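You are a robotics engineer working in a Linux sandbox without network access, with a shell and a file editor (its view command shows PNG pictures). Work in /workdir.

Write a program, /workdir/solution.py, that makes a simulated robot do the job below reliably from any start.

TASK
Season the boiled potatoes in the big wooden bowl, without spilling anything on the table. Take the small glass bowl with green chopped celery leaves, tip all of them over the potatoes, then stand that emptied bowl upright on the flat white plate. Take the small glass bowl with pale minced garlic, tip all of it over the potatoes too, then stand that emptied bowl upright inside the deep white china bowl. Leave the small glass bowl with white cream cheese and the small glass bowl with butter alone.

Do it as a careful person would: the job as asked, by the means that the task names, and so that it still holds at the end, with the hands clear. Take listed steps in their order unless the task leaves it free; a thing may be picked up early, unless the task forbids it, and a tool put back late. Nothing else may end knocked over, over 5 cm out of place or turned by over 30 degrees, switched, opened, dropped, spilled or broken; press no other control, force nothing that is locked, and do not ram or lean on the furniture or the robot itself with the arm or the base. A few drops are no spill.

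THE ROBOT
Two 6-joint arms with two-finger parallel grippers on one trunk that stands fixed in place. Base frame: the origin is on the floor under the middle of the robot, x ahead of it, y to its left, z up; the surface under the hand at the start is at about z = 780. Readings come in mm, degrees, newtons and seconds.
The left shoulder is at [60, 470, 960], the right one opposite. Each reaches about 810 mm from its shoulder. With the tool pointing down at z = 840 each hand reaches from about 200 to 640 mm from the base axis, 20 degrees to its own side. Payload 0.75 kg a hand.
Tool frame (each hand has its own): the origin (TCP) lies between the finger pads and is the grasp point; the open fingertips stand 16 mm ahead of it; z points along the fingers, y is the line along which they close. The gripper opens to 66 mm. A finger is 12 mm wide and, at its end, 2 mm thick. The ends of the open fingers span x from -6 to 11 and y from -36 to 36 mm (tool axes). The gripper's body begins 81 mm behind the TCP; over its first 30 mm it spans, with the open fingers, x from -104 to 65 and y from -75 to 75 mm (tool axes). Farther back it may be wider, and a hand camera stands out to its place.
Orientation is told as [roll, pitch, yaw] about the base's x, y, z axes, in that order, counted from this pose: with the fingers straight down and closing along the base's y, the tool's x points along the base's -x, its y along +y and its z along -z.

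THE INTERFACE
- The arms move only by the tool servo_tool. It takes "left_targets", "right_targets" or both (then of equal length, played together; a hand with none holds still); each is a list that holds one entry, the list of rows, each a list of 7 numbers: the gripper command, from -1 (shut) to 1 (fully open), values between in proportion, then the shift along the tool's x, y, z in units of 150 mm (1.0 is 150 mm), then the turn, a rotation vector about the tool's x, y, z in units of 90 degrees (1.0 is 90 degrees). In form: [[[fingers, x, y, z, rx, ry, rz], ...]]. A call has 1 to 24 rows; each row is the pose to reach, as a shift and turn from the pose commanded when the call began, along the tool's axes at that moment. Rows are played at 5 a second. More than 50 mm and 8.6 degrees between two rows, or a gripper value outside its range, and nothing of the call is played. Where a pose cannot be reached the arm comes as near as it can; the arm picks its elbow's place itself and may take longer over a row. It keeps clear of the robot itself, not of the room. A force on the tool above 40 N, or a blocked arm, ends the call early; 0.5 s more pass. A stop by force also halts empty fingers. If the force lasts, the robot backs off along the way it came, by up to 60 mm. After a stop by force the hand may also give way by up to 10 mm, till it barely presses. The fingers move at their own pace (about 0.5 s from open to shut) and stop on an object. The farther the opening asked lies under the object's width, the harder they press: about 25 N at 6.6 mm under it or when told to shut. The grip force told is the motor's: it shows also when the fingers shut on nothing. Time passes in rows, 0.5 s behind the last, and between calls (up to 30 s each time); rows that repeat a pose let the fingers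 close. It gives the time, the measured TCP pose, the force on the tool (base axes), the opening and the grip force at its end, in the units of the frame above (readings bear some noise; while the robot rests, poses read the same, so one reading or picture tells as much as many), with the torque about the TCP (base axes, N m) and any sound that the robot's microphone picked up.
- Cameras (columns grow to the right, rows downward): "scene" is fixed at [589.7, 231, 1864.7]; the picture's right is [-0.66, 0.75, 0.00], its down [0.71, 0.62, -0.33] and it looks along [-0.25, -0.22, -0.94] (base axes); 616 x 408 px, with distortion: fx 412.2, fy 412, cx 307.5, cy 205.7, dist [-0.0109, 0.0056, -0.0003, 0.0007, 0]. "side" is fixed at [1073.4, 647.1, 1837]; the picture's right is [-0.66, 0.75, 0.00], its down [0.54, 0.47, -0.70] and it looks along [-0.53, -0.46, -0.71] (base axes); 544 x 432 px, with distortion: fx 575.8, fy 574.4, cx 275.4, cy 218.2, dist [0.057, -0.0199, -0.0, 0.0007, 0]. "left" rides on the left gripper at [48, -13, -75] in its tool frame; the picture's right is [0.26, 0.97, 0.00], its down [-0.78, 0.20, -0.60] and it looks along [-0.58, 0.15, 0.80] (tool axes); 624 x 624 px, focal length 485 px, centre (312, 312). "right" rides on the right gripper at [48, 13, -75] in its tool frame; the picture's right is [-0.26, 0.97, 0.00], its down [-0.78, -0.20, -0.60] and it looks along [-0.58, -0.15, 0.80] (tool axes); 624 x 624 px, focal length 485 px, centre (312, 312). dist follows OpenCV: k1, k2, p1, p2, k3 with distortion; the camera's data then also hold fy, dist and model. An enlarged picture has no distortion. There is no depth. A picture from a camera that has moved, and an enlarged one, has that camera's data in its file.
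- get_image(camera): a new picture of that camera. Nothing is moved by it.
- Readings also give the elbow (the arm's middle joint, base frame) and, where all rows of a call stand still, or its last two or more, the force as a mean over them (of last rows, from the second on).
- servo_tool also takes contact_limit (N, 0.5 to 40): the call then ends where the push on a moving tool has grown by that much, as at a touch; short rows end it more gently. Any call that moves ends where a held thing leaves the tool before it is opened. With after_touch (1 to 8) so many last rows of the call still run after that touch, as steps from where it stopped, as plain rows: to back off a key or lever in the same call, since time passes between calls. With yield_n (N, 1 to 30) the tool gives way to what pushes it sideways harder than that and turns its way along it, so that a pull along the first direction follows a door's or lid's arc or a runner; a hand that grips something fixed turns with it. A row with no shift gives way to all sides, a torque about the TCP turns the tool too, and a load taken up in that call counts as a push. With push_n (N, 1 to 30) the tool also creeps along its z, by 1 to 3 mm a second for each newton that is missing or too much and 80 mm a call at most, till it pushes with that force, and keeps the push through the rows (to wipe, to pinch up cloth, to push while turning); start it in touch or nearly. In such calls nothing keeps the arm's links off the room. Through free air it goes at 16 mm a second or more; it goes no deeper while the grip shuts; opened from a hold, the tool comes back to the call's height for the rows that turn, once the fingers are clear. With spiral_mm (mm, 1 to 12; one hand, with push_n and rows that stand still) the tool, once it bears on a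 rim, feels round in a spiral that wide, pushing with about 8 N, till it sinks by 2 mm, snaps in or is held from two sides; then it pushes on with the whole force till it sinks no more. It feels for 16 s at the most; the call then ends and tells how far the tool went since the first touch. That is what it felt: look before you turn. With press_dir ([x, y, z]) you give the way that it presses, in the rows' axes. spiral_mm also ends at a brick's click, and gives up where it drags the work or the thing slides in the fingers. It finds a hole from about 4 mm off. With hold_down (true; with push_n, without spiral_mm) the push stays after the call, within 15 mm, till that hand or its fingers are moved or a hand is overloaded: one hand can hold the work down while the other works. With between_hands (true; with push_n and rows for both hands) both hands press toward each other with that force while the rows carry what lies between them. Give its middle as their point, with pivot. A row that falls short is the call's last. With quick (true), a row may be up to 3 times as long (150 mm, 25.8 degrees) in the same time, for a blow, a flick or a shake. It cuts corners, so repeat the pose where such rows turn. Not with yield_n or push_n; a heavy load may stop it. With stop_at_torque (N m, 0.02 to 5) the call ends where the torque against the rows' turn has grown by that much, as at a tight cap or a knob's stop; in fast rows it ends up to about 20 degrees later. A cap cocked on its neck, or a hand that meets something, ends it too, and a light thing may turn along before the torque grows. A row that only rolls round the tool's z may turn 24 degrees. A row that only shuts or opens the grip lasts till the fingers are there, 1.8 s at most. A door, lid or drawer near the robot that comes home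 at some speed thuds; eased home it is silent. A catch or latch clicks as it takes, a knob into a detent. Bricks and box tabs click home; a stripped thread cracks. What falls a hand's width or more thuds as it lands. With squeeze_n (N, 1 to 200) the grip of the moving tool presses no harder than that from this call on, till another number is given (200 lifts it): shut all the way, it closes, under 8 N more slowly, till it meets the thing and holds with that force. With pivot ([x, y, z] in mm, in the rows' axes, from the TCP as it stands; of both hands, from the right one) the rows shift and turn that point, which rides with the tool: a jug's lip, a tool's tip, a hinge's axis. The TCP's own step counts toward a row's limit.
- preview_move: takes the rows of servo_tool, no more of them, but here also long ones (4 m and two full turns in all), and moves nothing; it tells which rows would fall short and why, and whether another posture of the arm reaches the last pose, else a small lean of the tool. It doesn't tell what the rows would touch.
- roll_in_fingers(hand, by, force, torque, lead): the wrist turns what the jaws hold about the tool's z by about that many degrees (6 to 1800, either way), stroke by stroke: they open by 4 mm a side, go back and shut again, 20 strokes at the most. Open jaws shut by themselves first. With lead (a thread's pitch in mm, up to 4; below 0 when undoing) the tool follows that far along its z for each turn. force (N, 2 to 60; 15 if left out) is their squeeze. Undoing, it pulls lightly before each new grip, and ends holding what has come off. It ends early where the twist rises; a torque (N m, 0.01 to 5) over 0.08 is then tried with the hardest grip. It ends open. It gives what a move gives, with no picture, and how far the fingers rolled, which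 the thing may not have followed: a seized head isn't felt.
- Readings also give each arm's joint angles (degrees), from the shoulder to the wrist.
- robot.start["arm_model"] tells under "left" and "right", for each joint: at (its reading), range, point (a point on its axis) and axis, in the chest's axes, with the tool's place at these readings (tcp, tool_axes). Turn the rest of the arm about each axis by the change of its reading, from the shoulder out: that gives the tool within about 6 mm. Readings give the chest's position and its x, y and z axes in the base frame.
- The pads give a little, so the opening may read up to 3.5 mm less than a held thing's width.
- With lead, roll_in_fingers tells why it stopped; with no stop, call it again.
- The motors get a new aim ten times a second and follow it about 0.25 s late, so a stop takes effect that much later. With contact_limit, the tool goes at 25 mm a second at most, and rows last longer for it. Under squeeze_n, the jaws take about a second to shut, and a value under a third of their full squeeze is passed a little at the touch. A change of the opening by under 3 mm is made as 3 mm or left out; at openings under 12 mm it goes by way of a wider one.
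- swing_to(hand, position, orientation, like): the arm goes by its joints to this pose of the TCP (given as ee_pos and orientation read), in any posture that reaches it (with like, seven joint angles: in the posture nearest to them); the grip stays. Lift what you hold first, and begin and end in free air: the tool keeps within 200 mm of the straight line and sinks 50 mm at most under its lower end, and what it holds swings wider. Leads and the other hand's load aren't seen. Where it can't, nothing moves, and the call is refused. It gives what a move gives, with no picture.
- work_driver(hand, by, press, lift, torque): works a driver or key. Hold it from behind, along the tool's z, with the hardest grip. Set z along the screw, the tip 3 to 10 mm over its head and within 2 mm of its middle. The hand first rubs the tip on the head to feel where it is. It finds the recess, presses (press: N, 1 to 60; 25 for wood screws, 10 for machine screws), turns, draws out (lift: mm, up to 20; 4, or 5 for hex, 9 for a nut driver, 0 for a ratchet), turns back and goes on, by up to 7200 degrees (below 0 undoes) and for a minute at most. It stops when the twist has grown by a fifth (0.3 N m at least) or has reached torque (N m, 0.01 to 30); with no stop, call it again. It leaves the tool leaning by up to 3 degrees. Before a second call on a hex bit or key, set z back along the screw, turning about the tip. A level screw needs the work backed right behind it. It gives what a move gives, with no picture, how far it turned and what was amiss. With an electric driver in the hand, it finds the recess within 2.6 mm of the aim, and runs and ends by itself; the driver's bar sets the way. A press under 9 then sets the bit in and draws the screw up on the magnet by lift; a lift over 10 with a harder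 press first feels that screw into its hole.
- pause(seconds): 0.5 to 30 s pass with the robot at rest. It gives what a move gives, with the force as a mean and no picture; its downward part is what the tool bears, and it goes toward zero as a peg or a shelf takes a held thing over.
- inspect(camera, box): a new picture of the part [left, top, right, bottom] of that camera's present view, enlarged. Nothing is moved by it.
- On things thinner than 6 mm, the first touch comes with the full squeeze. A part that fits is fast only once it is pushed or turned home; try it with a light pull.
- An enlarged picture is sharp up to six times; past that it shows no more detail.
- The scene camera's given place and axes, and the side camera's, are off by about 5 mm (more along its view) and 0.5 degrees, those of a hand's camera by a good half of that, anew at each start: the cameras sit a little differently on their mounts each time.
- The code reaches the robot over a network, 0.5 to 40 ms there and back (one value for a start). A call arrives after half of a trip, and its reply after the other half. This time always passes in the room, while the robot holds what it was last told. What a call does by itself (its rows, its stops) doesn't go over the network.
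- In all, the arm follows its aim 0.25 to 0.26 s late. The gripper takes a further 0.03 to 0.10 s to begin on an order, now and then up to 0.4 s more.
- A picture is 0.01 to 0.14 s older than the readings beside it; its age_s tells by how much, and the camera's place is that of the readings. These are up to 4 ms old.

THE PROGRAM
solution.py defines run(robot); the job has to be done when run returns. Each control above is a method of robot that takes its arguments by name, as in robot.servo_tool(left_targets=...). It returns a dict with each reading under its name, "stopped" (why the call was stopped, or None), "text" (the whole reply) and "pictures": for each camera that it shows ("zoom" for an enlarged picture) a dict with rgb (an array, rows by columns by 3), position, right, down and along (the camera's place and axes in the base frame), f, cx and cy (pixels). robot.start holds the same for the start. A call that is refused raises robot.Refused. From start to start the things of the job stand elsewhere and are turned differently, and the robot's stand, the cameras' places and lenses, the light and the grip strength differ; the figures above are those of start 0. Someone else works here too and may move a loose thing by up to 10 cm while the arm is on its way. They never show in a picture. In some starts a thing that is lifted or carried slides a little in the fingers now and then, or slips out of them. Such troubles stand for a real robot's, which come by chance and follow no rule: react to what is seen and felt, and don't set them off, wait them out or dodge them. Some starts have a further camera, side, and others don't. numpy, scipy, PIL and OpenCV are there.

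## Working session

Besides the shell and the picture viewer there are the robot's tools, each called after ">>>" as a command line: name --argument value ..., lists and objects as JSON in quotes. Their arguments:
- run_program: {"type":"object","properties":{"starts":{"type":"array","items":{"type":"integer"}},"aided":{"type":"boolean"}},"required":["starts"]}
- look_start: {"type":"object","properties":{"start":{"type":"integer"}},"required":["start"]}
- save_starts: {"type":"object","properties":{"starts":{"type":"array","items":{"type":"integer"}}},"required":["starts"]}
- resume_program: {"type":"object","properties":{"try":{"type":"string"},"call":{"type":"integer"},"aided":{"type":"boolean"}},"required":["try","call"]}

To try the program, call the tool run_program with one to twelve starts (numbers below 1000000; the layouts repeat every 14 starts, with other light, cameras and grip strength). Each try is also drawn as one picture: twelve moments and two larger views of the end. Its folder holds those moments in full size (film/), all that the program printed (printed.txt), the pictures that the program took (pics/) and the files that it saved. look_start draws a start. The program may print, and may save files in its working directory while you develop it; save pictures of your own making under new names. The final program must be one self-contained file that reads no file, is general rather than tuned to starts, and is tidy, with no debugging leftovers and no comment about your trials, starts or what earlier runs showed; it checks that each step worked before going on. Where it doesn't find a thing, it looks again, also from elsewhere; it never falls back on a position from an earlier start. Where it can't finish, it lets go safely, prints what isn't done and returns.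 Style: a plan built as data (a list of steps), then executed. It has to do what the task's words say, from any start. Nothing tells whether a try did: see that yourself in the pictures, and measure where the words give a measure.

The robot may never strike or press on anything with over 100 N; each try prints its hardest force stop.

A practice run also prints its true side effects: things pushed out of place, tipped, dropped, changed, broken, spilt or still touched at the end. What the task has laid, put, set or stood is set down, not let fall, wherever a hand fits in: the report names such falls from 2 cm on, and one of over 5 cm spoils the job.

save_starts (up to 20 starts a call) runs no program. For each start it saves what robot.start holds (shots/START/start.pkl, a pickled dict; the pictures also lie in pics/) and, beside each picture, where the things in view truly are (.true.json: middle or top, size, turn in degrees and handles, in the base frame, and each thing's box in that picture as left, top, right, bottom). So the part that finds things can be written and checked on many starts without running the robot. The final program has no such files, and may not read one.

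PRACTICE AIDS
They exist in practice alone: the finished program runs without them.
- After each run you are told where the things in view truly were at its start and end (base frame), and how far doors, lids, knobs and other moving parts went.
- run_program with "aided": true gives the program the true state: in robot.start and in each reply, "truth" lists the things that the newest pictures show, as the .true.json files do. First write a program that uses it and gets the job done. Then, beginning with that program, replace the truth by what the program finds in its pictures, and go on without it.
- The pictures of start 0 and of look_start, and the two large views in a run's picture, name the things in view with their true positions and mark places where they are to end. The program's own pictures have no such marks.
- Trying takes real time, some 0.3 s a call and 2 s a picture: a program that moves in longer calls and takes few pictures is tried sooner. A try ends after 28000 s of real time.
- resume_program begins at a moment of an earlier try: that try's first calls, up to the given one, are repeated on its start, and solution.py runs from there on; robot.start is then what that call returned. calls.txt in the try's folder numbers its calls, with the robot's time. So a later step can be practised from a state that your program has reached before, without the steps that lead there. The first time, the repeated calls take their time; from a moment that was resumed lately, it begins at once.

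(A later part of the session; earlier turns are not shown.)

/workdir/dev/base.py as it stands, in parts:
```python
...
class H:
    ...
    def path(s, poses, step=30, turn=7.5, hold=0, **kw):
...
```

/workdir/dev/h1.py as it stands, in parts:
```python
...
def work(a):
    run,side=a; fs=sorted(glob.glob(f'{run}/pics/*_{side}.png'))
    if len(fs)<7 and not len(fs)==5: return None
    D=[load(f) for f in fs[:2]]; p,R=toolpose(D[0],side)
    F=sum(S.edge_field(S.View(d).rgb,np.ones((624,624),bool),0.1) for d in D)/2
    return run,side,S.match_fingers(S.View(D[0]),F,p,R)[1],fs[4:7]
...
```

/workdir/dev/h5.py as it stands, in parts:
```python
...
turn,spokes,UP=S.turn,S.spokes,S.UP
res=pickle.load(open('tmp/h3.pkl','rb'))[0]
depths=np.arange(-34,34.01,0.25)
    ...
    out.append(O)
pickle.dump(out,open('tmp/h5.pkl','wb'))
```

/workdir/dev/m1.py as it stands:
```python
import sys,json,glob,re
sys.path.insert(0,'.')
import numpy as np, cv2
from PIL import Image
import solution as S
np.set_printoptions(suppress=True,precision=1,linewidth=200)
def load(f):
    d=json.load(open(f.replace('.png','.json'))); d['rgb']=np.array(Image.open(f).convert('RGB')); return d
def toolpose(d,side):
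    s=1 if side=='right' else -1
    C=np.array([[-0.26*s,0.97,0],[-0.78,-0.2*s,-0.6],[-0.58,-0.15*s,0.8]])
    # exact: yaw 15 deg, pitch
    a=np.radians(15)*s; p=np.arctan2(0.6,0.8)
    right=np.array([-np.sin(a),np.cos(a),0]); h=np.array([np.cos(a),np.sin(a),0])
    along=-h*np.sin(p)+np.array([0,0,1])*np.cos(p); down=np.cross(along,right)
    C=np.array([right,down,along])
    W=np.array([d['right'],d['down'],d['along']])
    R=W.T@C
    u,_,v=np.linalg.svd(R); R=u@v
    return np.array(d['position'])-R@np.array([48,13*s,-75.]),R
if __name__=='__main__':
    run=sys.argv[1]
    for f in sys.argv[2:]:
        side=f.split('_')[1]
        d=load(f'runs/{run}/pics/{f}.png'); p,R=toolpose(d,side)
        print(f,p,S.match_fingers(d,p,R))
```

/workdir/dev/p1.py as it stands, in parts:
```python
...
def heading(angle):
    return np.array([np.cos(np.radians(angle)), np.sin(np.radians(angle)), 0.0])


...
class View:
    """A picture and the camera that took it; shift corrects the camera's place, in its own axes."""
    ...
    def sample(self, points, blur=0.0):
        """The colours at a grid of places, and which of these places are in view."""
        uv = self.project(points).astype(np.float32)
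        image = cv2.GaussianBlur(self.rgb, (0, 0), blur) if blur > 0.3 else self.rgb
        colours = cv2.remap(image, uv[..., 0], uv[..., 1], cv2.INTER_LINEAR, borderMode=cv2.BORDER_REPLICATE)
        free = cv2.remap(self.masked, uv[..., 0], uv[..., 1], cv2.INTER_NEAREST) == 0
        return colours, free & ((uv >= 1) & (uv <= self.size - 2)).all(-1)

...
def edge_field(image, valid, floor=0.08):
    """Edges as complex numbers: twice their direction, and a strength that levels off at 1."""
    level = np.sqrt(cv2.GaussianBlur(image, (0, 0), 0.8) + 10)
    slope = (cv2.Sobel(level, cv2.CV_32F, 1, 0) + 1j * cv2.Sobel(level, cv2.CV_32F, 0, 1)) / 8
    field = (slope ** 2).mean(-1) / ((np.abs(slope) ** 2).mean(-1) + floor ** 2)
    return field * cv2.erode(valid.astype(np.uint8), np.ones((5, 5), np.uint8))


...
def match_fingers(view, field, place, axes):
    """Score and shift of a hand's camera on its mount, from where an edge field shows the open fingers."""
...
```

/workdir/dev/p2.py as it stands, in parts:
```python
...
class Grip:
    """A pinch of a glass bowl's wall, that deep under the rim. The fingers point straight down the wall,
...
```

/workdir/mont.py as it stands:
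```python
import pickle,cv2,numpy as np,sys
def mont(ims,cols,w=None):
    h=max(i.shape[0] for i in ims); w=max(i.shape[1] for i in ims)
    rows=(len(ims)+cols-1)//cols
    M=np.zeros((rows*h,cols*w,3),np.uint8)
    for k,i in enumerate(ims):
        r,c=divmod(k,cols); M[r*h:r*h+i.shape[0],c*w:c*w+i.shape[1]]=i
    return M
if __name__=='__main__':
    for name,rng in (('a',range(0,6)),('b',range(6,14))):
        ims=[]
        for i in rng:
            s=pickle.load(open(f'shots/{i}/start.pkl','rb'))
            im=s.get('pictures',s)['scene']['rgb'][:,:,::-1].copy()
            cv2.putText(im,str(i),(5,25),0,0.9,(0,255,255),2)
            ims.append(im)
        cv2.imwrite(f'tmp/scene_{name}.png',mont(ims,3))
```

>>> run_program --starts '[106,138,140,142,100,101,103,104]' --aided true

```text
start 106: the program ran to its end; ended at 290 s after 249 calls; force stops 0; side effects: none; picture: runs/110_start106/film.png
truly, at the start (base frame, mm): small glass bowl middle [600.0, -180.0, 801.0], turned -90.0 degrees; wooden bowl middle [580.0, 50.0, 822.0], turned -90.0 degrees; side plate middle [445.0, -190.0, 790.0], turned -90.0 degrees; small glass bowl middle [593.0, 293.0, 801.0], turned -13.0 degrees; serving dish middle [410.0, 364.0, 814.0], turned 73.0 degrees; serving spoon middle [484.0, 46.0, 845.0], turned -134.0 degrees; potato piece middle [507.0, 61.0, 798.0], turned -89.0 degrees; potato piece middle [521.0, 75.0, 795.0], turned -89.0 degrees; potato piece middle [537.0, -9.0, 800.0], turned -90.0 degrees; potato piece middle [531.0, 48.0, 815.0], turned -97.0 degrees; potato piece middle [523.0, 31.0, 798.0], turned -93.0 degrees; potato piece middle [554.0, -25.0, 801.0], turned -92.0 degrees; potato piece middle [570.0,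 95.0, 814.0], turned -86.0 degrees; potato piece middle [559.0, 10.0, 814.0], turned -89.0 degrees; potato piece middle [544.0, 12.0, 794.0], turned -98.0 degrees; potato piece middle [552.0, 74.0, 797.0], turned -91.0 degrees
truly, at the end (base frame, mm): small glass bowl middle [592.0, -185.0, 801.0], turned -88.0 degrees; wooden bowl middle [580.0, 50.0, 822.0], turned -90.0 degrees; side plate middle [442.0, -190.0, 790.0], turned -91.0 degrees; small glass bowl middle [569.0, 298.0, 801.0], turned -11.0 degrees; serving dish middle [410.0, 364.0, 814.0], turned 73.0 degrees; dish cloth middle [651.0, -651.0, 769.0], its own corners [[484.0, -523.0, 769.0], [521.0, -807.0, 769.0], [809.0, -775.0, 769.0], [771.0, -490.0, 770.0]], 100% lying open
gar 16:10/-6/-1 8:9/+2/-1 200:9/+2/-2 16:9/+1/-0 8:6/+3/-0 200:10/-1/-1
cel 16:11/+1/-15 8:FAIL the fingers didn't get the glass bowl's wall

start 138: the program ran to its end; ended at 444 s after 387 calls; force stops 0; side effects: something was spilt; picture: runs/110_start138/film.png
truly, at the start (base frame, mm): small glass bowl middle [550.0, -230.0, 801.0], turned -90.0 degrees; wooden bowl middle [530.0, 0.0, 822.0], turned -90.0 degrees; side plate middle [395.0, -240.0, 790.0], turned -90.0 degrees; small glass bowl middle [540.0, 230.0, 801.0], turned -90.0 degrees; serving dish middle [402.0, 280.0, 814.0], turned -88.0 degrees; serving spoon middle [434.0, -4.0, 845.0], turned -134.0 degrees; potato piece middle [487.0, -59.0, 800.0], turned -90.0 degrees; potato piece middle [457.0, 11.0, 798.0], turned -89.0 degrees; potato piece middle [481.0, -2.0, 815.0], turned -97.0 degrees; potato piece middle [473.0, -19.0, 798.0], turned -93.0 degrees; potato piece middle [504.0, -75.0, 801.0], turned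 -92.0 degrees; potato piece middle [509.0, -40.0, 814.0], turned -89.0 degrees; potato piece middle [494.0, -38.0, 794.0], turned -98.0 degrees; potato piece middle [471.0, 25.0, 795.0], turned -89.0 degrees; potato piece middle [531.0, -61.0, 814.0], turned -83.0 degrees; potato piece middle [498.0, -21.0, 794.0], turned -89.0 degrees
truly, at the end (base frame, mm): small glass bowl middle [533.0, -249.0, 801.0], turned -84.0 degrees; wooden bowl middle [530.0, 0.0, 822.0], turned -90.0 degrees; side plate middle [395.0, -240.0, 790.0], turned -90.0 degrees; small glass bowl middle [552.0, 264.0, 802.0], turned -81.0 degrees; serving dish middle [402.0, 280.0, 814.0], turned -88.0 degrees; dish cloth middle [601.0, -701.0, 769.0], its own corners [[434.0, -573.0, 769.0], [471.0, -857.0, 769.0], [759.0, -825.0, 769.0], [721.0, -540.0, 770.0]], 100% lying open
truly, parts that move: salt spout flap turns from 0 (shut) to 55 (open) degrees: -0 at the start, -0 to -0 on the way, -0 at the end
gar 16:12/-4/+1 8:10/-2/-2 200:5/+2/-2 16:7/-2/+1 8:8/-0/+0 200:7/-5/-0
cel 16:12/+4/-6 8:7/+4/-0 200:2/-2/+1 16:4/+4/-7 8:2/+3/-0 200:8/-1/+0

start 140: the program ran to its end; ended at 449 s after 384 calls; force stops 0; side effects: none; picture: runs/110_start140/film.png
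truly, at the start (base frame, mm): small glass bowl middle [550.0, -230.0, 801.0], turned -90.0 degrees; wooden bowl middle [530.0, 0.0, 822.0], turned -90.0 degrees; side plate middle [388.0, -296.0, 790.0], turned 93.0 degrees; small glass bowl middle [541.0, 316.0, 801.0], turned -7.0 degrees; serving dish middle [371.0, 265.0, 814.0], turned 61.0 degrees; serving spoon middle [434.0, -4.0, 845.0], turned -134.0 degrees; potato piece middle [487.0, -59.0, 800.0], turned -90.0 degrees; potato piece middle [481.0, -2.0, 815.0], turned -97.0 degrees; potato piece middle [457.0, 11.0, 798.0], turned -89.0 degrees; potato piece middle [473.0, -19.0, 798.0], turned -93.0 degrees; potato piece middle [509.0, -40.0, 814.0], turned -89.0 degrees; potato piece middle [504.0, -75.0, 801.0], turned -92.0 degrees; potato piece middle [520.0, 45.0, 814.0], turned -86.0 degrees; potato piece middle [494.0, -38.0, 794.0], turned -98.0 degrees; potato piece middle [531.0, -61.0, 814.0], turned -83.0 degrees; potato piece middle [498.0, -21.0, 794.0], turned -89.0 degrees
truly, at the end (base frame, mm): small glass bowl middle [533.0, -237.0, 801.0], turned -85.0 degrees; wooden bowl middle [530.0, 0.0, 822.0], turned -90.0 degrees; side plate middle [388.0, -296.0, 790.0], turned 93.0 degrees; small glass bowl middle [526.0, 322.0, 801.0], turned 4.0 degrees; serving dish middle [378.0, 187.0, 814.0], turned 61.0 degrees; teaspoon middle [620.0, 700.0, 787.0], turned -78.0 degrees; dish cloth middle [601.0, -701.0, 769.0], its own corners [[434.0, -573.0, 769.0], [471.0, -857.0, 769.0], [759.0, -825.0, 769.0], [721.0, -540.0, 770.0]], 100% lying open
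truly, parts that move: kitchen scale tare button slides from 0 (shut) to 2 (open) mm: -0 at the start, -0 to -0 on the way, -0 at the end; salt spout flap turns from 0 (shut) to 55 (open) degrees: -0 at the start, -0 to -0 on the way, -0 at the end
gar 16:11/+1/-2 8:7/+3/-4 200:8/+2/-2 16:10/-3/-1 8:11/-16/-1 200:9/+3/-2
cel 16:8/+2/-2 8:8/+0/-2 200:6/+1/+1 16:10/-0/-1 8:9/-6/-2 200:9/+1/-2

start 142: the program ran to its end; ended at 447 s after 383 calls; force stops 0; side effects: none; picture: runs/110_start142/film.png
truly, at the start (base frame, mm): small glass bowl middle [550.0, -230.0, 801.0], turned -90.0 degrees; wooden bowl middle [530.0, 0.0, 822.0], turned -90.0 degrees; side plate middle [372.0, -261.0, 790.0], turned -89.0 degrees; small glass bowl middle [543.0, 277.0, 801.0], turned -84.0 degrees; serving dish middle [358.0, 255.0, 814.0], turned 161.0 degrees; serving spoon middle [434.0, -4.0, 845.0], turned -134.0 degrees; potato piece middle [457.0, 11.0, 798.0], turned -89.0 degrees; potato piece middle [481.0, -2.0, 815.0], turned -97.0 degrees; potato piece middle [471.0, 25.0, 795.0], turned -89.0 degrees; potato piece middle [487.0, -59.0, 800.0], turned -90.0 degrees; potato piece middle [473.0, -19.0, 798.0], turned -93.0 degrees; potato piece middle [520.0, 45.0, 814.0], turned -86.0 degrees; potato piece middle [482.0, 5.0, 796.0], turned -92.0 degrees; potato piece middle [509.0, -40.0, 814.0], turned -89.0 degrees; potato piece middle [502.0, 24.0, 797.0], turned -91.0 degrees; potato piece middle [504.0, -75.0, 801.0], turned -92.0 degrees
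truly, at the end (base frame, mm): small glass bowl middle [533.0, -231.0, 801.0], turned -87.0 degrees; wooden bowl middle [530.0, 0.0, 822.0], turned -90.0 degrees; side plate middle [372.0, -261.0, 790.0], turned -89.0 degrees; small glass bowl middle [534.0, 282.0, 801.0], turned -86.0 degrees; serving dish middle [358.0, 255.0, 814.0], turned 161.0 degrees; teaspoon middle [620.0, 700.0, 787.0], turned -78.0 degrees; dish cloth middle [601.0, -701.0, 769.0], its own corners [[434.0, -573.0, 769.0], [471.0, -857.0, 769.0], [759.0, -825.0, 769.0], [721.0, -540.0, 770.0]], 100% lying open
gar 16:8/-3/+2 8:8/-4/-3 200:8/-3/-1 16:9/-2/+2 8:8/-10/+3 200:8/-6/+3
cel 16:8/-1/-4 8:6/+0/+0 200:7/-2/-1 16:9/-5/+2 8:2/-4/+2 200:8/-0/-0

start 100: the program ran to its end; ended at 449 s after 386 calls; force stops 0; side effects: something was spilt; picture: runs/110_start100/film.png
truly, at the start (base frame, mm): small glass bowl middle [550.0, -230.0, 801.0], turned -90.0 degrees; wooden bowl middle [530.0, 0.0, 822.0], turned -90.0 degrees; side plate middle [372.0, -261.0, 790.0], turned -89.0 degrees; small glass bowl middle [543.0, 277.0, 801.0], turned -84.0 degrees; serving dish middle [358.0, 255.0, 814.0], turned 161.0 degrees; serving spoon middle [434.0, -4.0, 845.0], turned -134.0 degrees; potato piece middle [481.0, -2.0, 815.0], turned -97.0 degrees; potato piece middle [457.0, 11.0, 798.0], turned -89.0 degrees; potato piece middle [487.0, -59.0, 800.0], turned -90.0 degrees; potato piece middle [473.0, -19.0, 798.0], turned -93.0 degrees; potato piece middle [509.0, -40.0, 814.0], turned -89.0 degrees; potato piece middle [504.0, -75.0, 801.0], turned -92.0 degrees; potato piece middle [471.0, 25.0, 795.0], turned -89.0 degrees; potato piece middle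 [494.0, -38.0, 794.0], turned -98.0 degrees; potato piece middle [482.0, 5.0, 796.0], turned -92.0 degrees; potato piece middle [520.0, 45.0, 814.0], turned -86.0 degrees
truly, at the end (base frame, mm): small glass bowl middle [531.0, -235.0, 801.0], turned -88.0 degrees; wooden bowl middle [530.0, 0.0, 822.0], turned -90.0 degrees; side plate middle [372.0, -261.0, 790.0], turned -89.0 degrees; small glass bowl middle [537.0, 287.0, 801.0], turned -86.0 degrees; serving dish middle [358.0, 255.0, 814.0], turned 161.0 degrees; teaspoon middle [620.0, 700.0, 787.0], turned -78.0 degrees; dish cloth middle [601.0, -701.0, 769.0], its own corners [[434.0, -573.0, 769.0], [471.0, -857.0, 769.0], [759.0, -825.0, 769.0], [721.0, -540.0, 770.0]], 100% lying open
truly, parts that move: kitchen scale tare button slides from 0 (shut) to 2 (open) mm: -0 at the start, -0 to -0 on the way, -0 at the end
gar 16:10/-4/-8 8:8/-4/-9 200:8/+0/-6 16:8/-1/-0 8:3/+4/-1 200:10/+0/-1
cel 16:8/-1/+0 8:9/-3/+2 200:8/-7/-2 16:3/-1/-0 8:4/+2/-2 200:5/-8/-8

start 101: the program ran to its end; ended at 329 s after 277 calls; force stops 0; side effects: none; picture: runs/110_start101/film.png
truly, at the start (base frame, mm): small glass bowl middle [550.0, -230.0, 801.0], turned -90.0 degrees; wooden bowl middle [530.0, 0.0, 822.0], turned -90.0 degrees; side plate middle [395.0, -240.0, 790.0], turned -90.0 degrees; small glass bowl middle [545.0, 264.0, 801.0], turned 3.0 degrees; serving dish middle [366.0, 296.0, 814.0], turned -111.0 degrees; serving spoon middle [434.0, -4.0, 845.0], turned -134.0 degrees; potato piece middle [457.0, 11.0, 798.0], turned -89.0 degrees; potato piece middle [471.0, 25.0, 795.0], turned -89.0 degrees; potato piece middle [481.0, -3.0, 815.0], turned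 -97.0 degrees; potato piece middle [520.0, 45.0, 814.0], turned -86.0 degrees; potato piece middle [487.0, -60.0, 800.0], turned -90.0 degrees; potato piece middle [472.0, -20.0, 798.0], turned -93.0 degrees; potato piece middle [502.0, 24.0, 797.0], turned -91.0 degrees; potato piece middle [509.0, -40.0, 814.0], turned -89.0 degrees; potato piece middle [504.0, -75.0, 801.0], turned -92.0 degrees; potato piece middle [513.0, 0.0, 811.0], turned -85.0 degrees
truly, at the end (base frame, mm): small glass bowl middle [538.0, -230.0, 801.0], turned -93.0 degrees; wooden bowl middle [530.0, 0.0, 822.0], turned -90.0 degrees; side plate middle [389.0, -239.0, 790.0], turned -93.0 degrees; small glass bowl middle [537.0, 278.0, 801.0], turned 15.0 degrees; serving dish middle [366.0, 296.0, 814.0], turned -111.0 degrees; dish cloth middle [601.0, -701.0, 769.0], its own corners [[434.0, -573.0, 769.0], [471.0, -858.0, 769.0], [759.0, -825.0, 769.0], [721.0, -540.0, 770.0]], 100% lying open
truly, parts that move: salt spout flap turns from 0 (shut) to 55 (open) degrees: -0 at the start, -0 to -0 on the way, -0 at the end
gar 16:8/-3/+2 8:9/+0/-1 200:11/-3/+1 16:9/-0/+2 8:9/+0/+1 200:8/-0/+1
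cel 16:14/-1/+1 8:6/+7/-2 200:FAIL the fingers didn't get the glass bowl's wall

start 103: the program ran to its end; ended at 314 s after 252 calls; force stops 0; side effects: none; picture: runs/110_start103/film.png
truly, at the start (base frame, mm): small glass bowl middle [500.0, -180.0, 801.0], turned -90.0 degrees; wooden bowl middle [480.0, 50.0, 822.0], turned -90.0 degrees; side plate middle [345.0, -190.0, 790.0], turned -90.0 degrees; small glass bowl middle [478.0, 346.0, 801.0], turned 94.0 degrees; serving dish middle [319.0, 395.0, 814.0], turned -16.0 degrees; serving spoon middle [384.0, 46.0, 845.0], turned -134.0 degrees; potato piece middle [431.0, 47.0, 815.0], turned -97.0 degrees; potato piece middle [437.0, -10.0, 800.0], turned -90.0 degrees; potato piece middle [423.0, 30.0, 798.0], turned -93.0 degrees; potato piece middle [407.0, 61.0, 798.0], turned -89.0 degrees; potato piece middle [459.0, 10.0, 814.0], turned -89.0 degrees; potato piece middle [454.0, -25.0, 801.0], turned -92.0 degrees; potato piece middle [444.0, 12.0, 794.0], turned -98.0 degrees; potato piece middle [481.0, -11.0, 814.0], turned -83.0 degrees; potato piece middle [432.0, 55.0, 796.0], turned -92.0 degrees; potato piece middle [463.0, 50.0, 811.0], turned -85.0 degrees
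truly, at the end (base frame, mm): small glass bowl middle [498.0, -178.0, 801.0], turned -81.0 degrees; wooden bowl middle [480.0, 50.0, 822.0], turned -90.0 degrees; side plate middle [345.0, -190.0, 790.0], turned -90.0 degrees; small glass bowl middle [483.0, 347.0, 801.0], turned 100.0 degrees; serving dish middle [319.0, 395.0, 814.0], turned -16.0 degrees; dish cloth middle [551.0, -651.0, 769.0], its own corners [[384.0, -523.0, 769.0], [421.0, -808.0, 769.0], [709.0, -775.0, 769.0], [671.0, -490.0, 770.0]], 100% lying open
truly, parts that move: kitchen scale tare button slides from 0 (shut) to 2 (open) mm: -0 at the start, -0 to -0 on the way, -0 at the end; salt spout flap turns from 0 (shut) to 55 (open) degrees: -0 at the start, -0 to -0 on the way, -0 at the end
gar 16:5/+1/-2 8:8/-7/-4 200:7/-0/+0 16:10/-4/+0 8:6/-4/+1 200:7/-0/-8
cel 16:12/-2/-6 8:FAIL unsupported operand type(s) for -: 'float' and 'NoneType'

start 104: the program ran to its end; ended at 319 s after 261 calls; force stops 0; side effects: none; picture: runs/110_start104/film.png
truly, at the start (base frame, mm): small glass bowl middle [550.0, -180.0, 801.0], turned -90.0 degrees; wooden bowl middle [530.0, 50.0, 822.0], turned -90.0 degrees; side plate middle [395.0, -190.0, 790.0], turned -90.0 degrees; small glass bowl middle [534.0, 372.0, 801.0], turned -26.0 degrees; serving dish middle [361.0, 325.0, 814.0], turned -64.0 degrees; serving spoon middle [434.0, 46.0, 845.0], turned -134.0 degrees; potato piece middle [487.0, -10.0, 800.0], turned -90.0 degrees; potato piece middle [481.0, 47.0, 815.0], turned -97.0 degrees; potato piece middle [473.0, 30.0, 798.0], turned -93.0 degrees; potato piece middle [457.0, 61.0, 798.0], turned -89.0 degrees; potato piece middle [504.0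, -25.0, 801.0], turned -92.0 degrees; potato piece middle [509.0, 10.0, 814.0], turned -89.0 degrees; potato piece middle [494.0, 12.0, 794.0], turned -98.0 degrees; potato piece middle [471.0, 75.0, 795.0], turned -89.0 degrees; potato piece middle [531.0, -11.0, 814.0], turned -83.0 degrees; potato piece middle [498.0, 28.0, 794.0], turned -89.0 degrees
truly, at the end (base frame, mm): small glass bowl middle [547.0, -181.0, 801.0], turned -87.0 degrees; wooden bowl middle [530.0, 50.0, 822.0], turned -90.0 degrees; side plate middle [395.0, -190.0, 790.0], turned -90.0 degrees; small glass bowl middle [516.0, 372.0, 801.0], turned -35.0 degrees; serving dish middle [361.0, 325.0, 814.0], turned -64.0 degrees; dish cloth middle [601.0, -651.0, 769.0], its own corners [[434.0, -523.0, 769.0], [471.0, -808.0, 769.0], [759.0, -775.0, 769.0], [721.0, -490.0, 770.0]], 100% lying open; teaspoon middle [620.0, 750.0, 787.0], turned -78.0 degrees
gar 16:7/+1/+0 8:8/+0/+0 200:8/+0/+1 16:6/+2/-0 8:8/+0/+1 200:6/-0/+1
cel 16:12/-2/+2 8:FAIL unsupported operand type(s) for -: 'float' and 'NoneType'
```

```bash
cd /workdir && python3 - <<'E'
import glob,numpy as np,cv2
from mont import mont
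ims=[]
for s,k in ((103,7),(104,7),(106,7),(101,13)):
    fs=sorted(glob.glob(f'runs/110_start{s}/pics/*_right.png'))
    print(s,[f[-13:-10] for f in fs])
    for f in fs[k-1:k+4]:
        im=cv2.imread(f)[:520,:520]; im=(255*(im/255.)**0.75).astype(np.uint8); im=cv2.resize(im,(300,300),interpolation=cv2.INTER_AREA); cv2.putText(im,f'{s} {f[-13:-10]}',(5,20),0,.6,(0,255,255),2); ims.append(im)
    while len(ims)%5: ims.append(np.zeros((300,300,3),np.uint8))
cv2.imwrite('tmp/a.png',mont(ims,5))
E
```

```text
103 ['000', '220', '224', '227', '234', '237', '239', '254', '257', '260', '268', '270']
104 ['000', '226', '229', '233', '240', '243', '245', '261', '264', '267', '275', '277']
106 ['000', '226', '230', '233', '240', '243', '245', '264', '268', '271']
101 ['000', '227', '230', '234', '241', '244', '246', '262', '265', '268', '276', '278', '280', '294', '297', '300']
```

View /workdir/tmp/a.png

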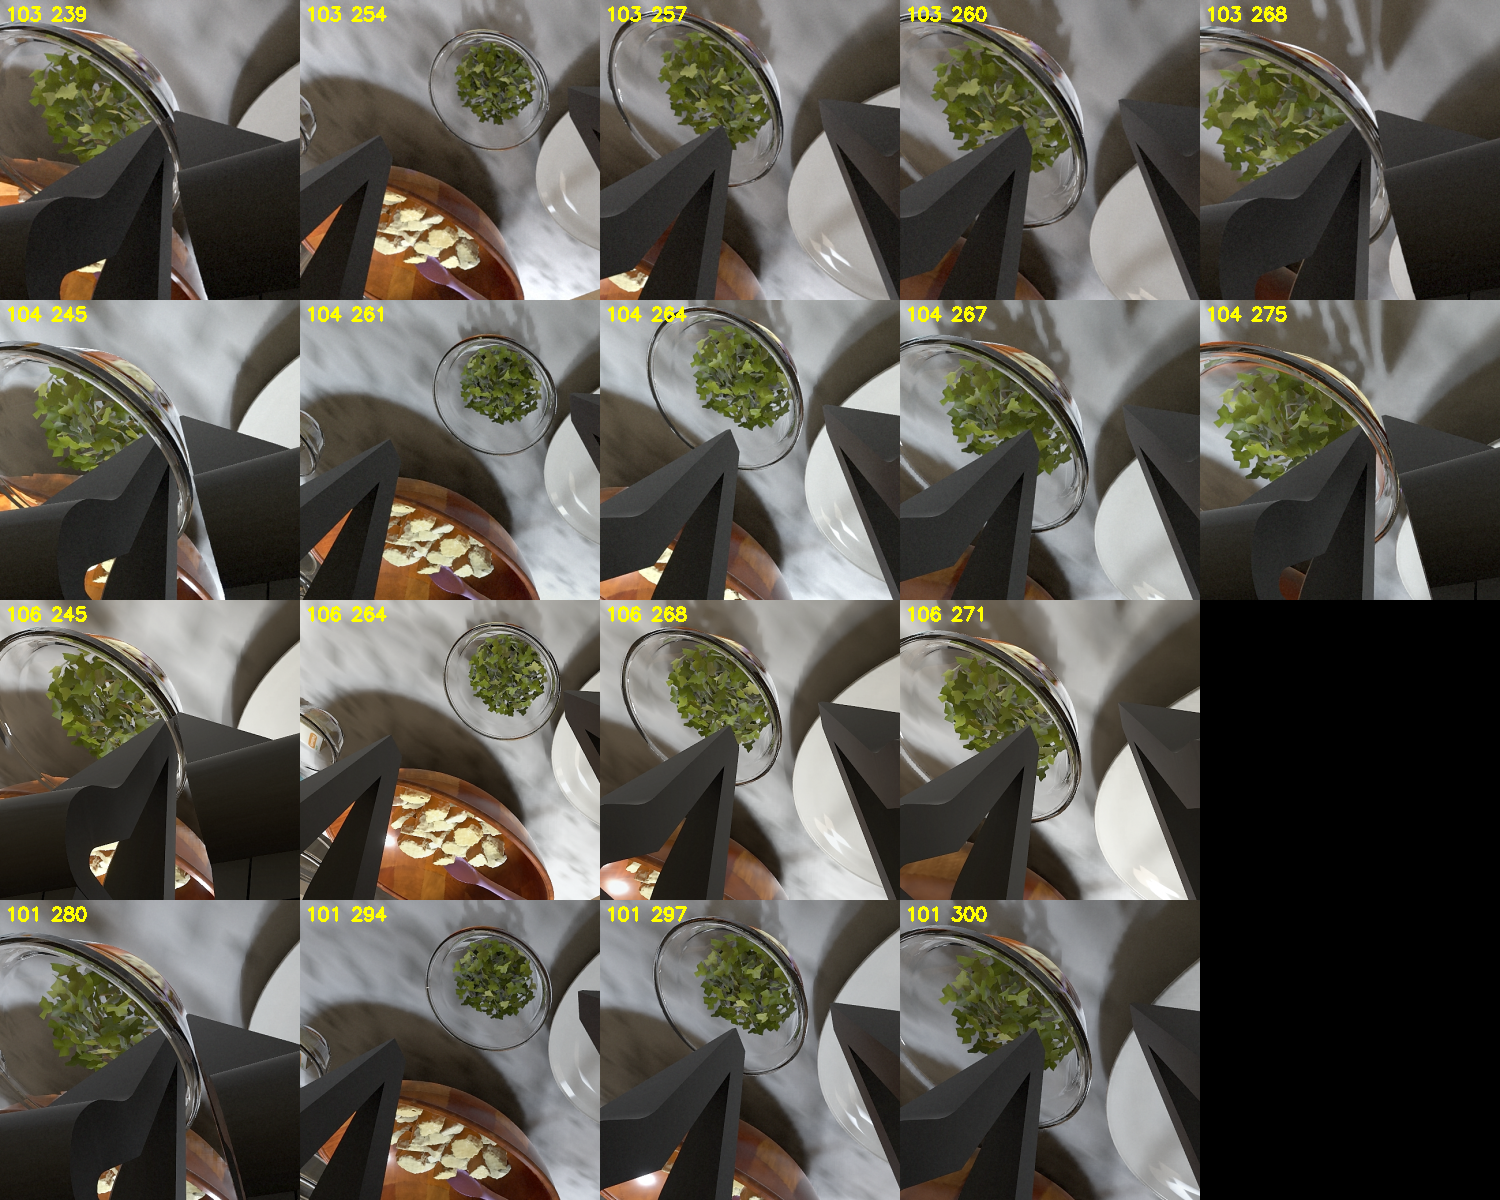

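```bash
cd /workdir && cat > dev/h7.py <<'E'
import sys,os,pickle; sys.path.insert(0,'dev')
from m1 import *
from mont import mont
from multiprocessing import Pool
UP=S.UP
depths=np.arange(-34,34.01,0.25)
def work(a):
    run,side=a; fs=sorted(glob.glob(f'{run}/pics/*_{side}.png'))
    D=[load(f) for f in fs[:2]]; p,R=toolpose(D[0],side); sense=1 if side=='right' else -1
    F=sum(S.edge_field(S.View(d).rgb,np.ones((624,624),bool),0.1) for d in D)/2
    sh=S.match_fingers(S.View(D[0]),F,p,R)[1]; out=[]
    g=S.Grip(sense,0.0); ring=np.array([S.heading(-sense*x) for x in np.arange(64,26,-0.35)])*41.5@g.level+g.centre
    for k in range(1,len(fs),6):
        O=[]
        for f in fs[k+3:k+6]:
            d=load(f); p,R=toolpose(d,side); O.append(S.View(d,sh).sample(p+(ring[None]-depths[:,None,None]*UP)@R.T))
        if O: out.append(((run+'_%d'%(k//6),side),O))
    return out
if __name__=='__main__':
    with Pool(2) as P: res=sum(P.map(work,[(r,s) for r in sorted(glob.glob('runs/110_*')) for s in('left','right')]),[])
    pickle.dump(res,open('tmp/h7.pkl','wb'))
E
python3 dev/h7.py; cat > dev/h8.py <<'E'
import sys,os,pickle; sys.path.insert(0,'dev')
from m1 import *
from mont import mont
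A=[((r[0],r[1]),O) for r,O in zip(pickle.load(open('tmp/h3.pkl','rb'))[0],pickle.load(open('tmp/h5.pkl','rb')))]+pickle.load(open('tmp/h7.pkl','rb'))
depths=np.arange(-34,34.01,0.25)
def meas(im,slants):
    best=(-1,0,0)
    for sl in slants:
        w=im.shape[1]; M=np.float32([[1,0,0],[sl*4/w,1,-sl*2]])
        I=cv2.warpAffine(im,M,im.shape[1::-1],flags=cv2.WARP_INVERSE_MAP|cv2.INTER_LINEAR,borderMode=cv2.BORDER_REPLICATE)
        level=np.log(cv2.GaussianBlur(I.mean(-1),(0,0),sigmaX=4,sigmaY=1.0)+12)
        across,along=np.abs(np.gradient(level,axis=0)),np.abs(np.gradient(level,axis=1))
        prof=(np.clip(across-4*along,0,0.03)/0.03).mean(1)
        sc=np.convolve(prof,np.r_[-0.7*np.ones(32),np.ones(52),np.zeros(32)]/52,'same')
        best=max(best,(sc.max(),depths[sc.argmax()],sl))
    return best
M0=[[meas(o[0],[0]) for o in O] for _,O in A]; M1=[[meas(o[0],[-8,-4,0,4,8]) for o in O] for _,O in A]
a=np.array(sum(M0,[])); b=np.array(sum(M1,[]))
print('score',np.percentile(a[:,0]*100,[0,1,2,5,50]),np.percentile(b[:,0]*100,[0,1,2,5,50]),'slants',np.unique(b[:,2],return_counts=True))
ims=[]
for (n,O),m0,m1 in zip(A,M0,M1):
    if min(x[0] for x in m0)<0.28 or max(abs(x[1]-y[1]) for x,y in zip(m0,m1))>2.5:
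        row=[]
        for (im,ok),x,y in zip(O,m0,m1):
            im=(255*(im[:,:,::-1]/255.)**0.7).astype(np.uint8).copy(); im[int((x[1]+34)*4),::3]=(0,0,255); z=(y[1]+34)*4; cv2.line(im,(0,int(z-2*y[2])),(im.shape[1],int(z+2*y[2])),(0,255,0)); im=cv2.resize(im,(70,240),interpolation=cv2.INTER_AREA); cv2.putText(im,'%d %d'%(100*x[0],100*y[0]),(2,14),0,0.5,(0,255,255),1); row.append(im)
        row+=[np.zeros((240,70,3),np.uint8)]*(3-len(row))
        im=np.hstack(row+[np.zeros((240,4,3),np.uint8)]); cv2.putText(im,n[0][14:]+n[1][0],(5,235),0,0.6,(0,255,255),2); ims.append(im)
cv2.imwrite('tmp/a.png',mont(ims,6))
E
python3 dev/h8.py
```

```text
score [ 2.  19.  29.6 34.7 48.2] [ 3.2 33.  34.4 36.7 48.6] slants (array([-8., -4.,  0.,  4.,  8.]), array([  2,   1, 439,  68,   7]))
```

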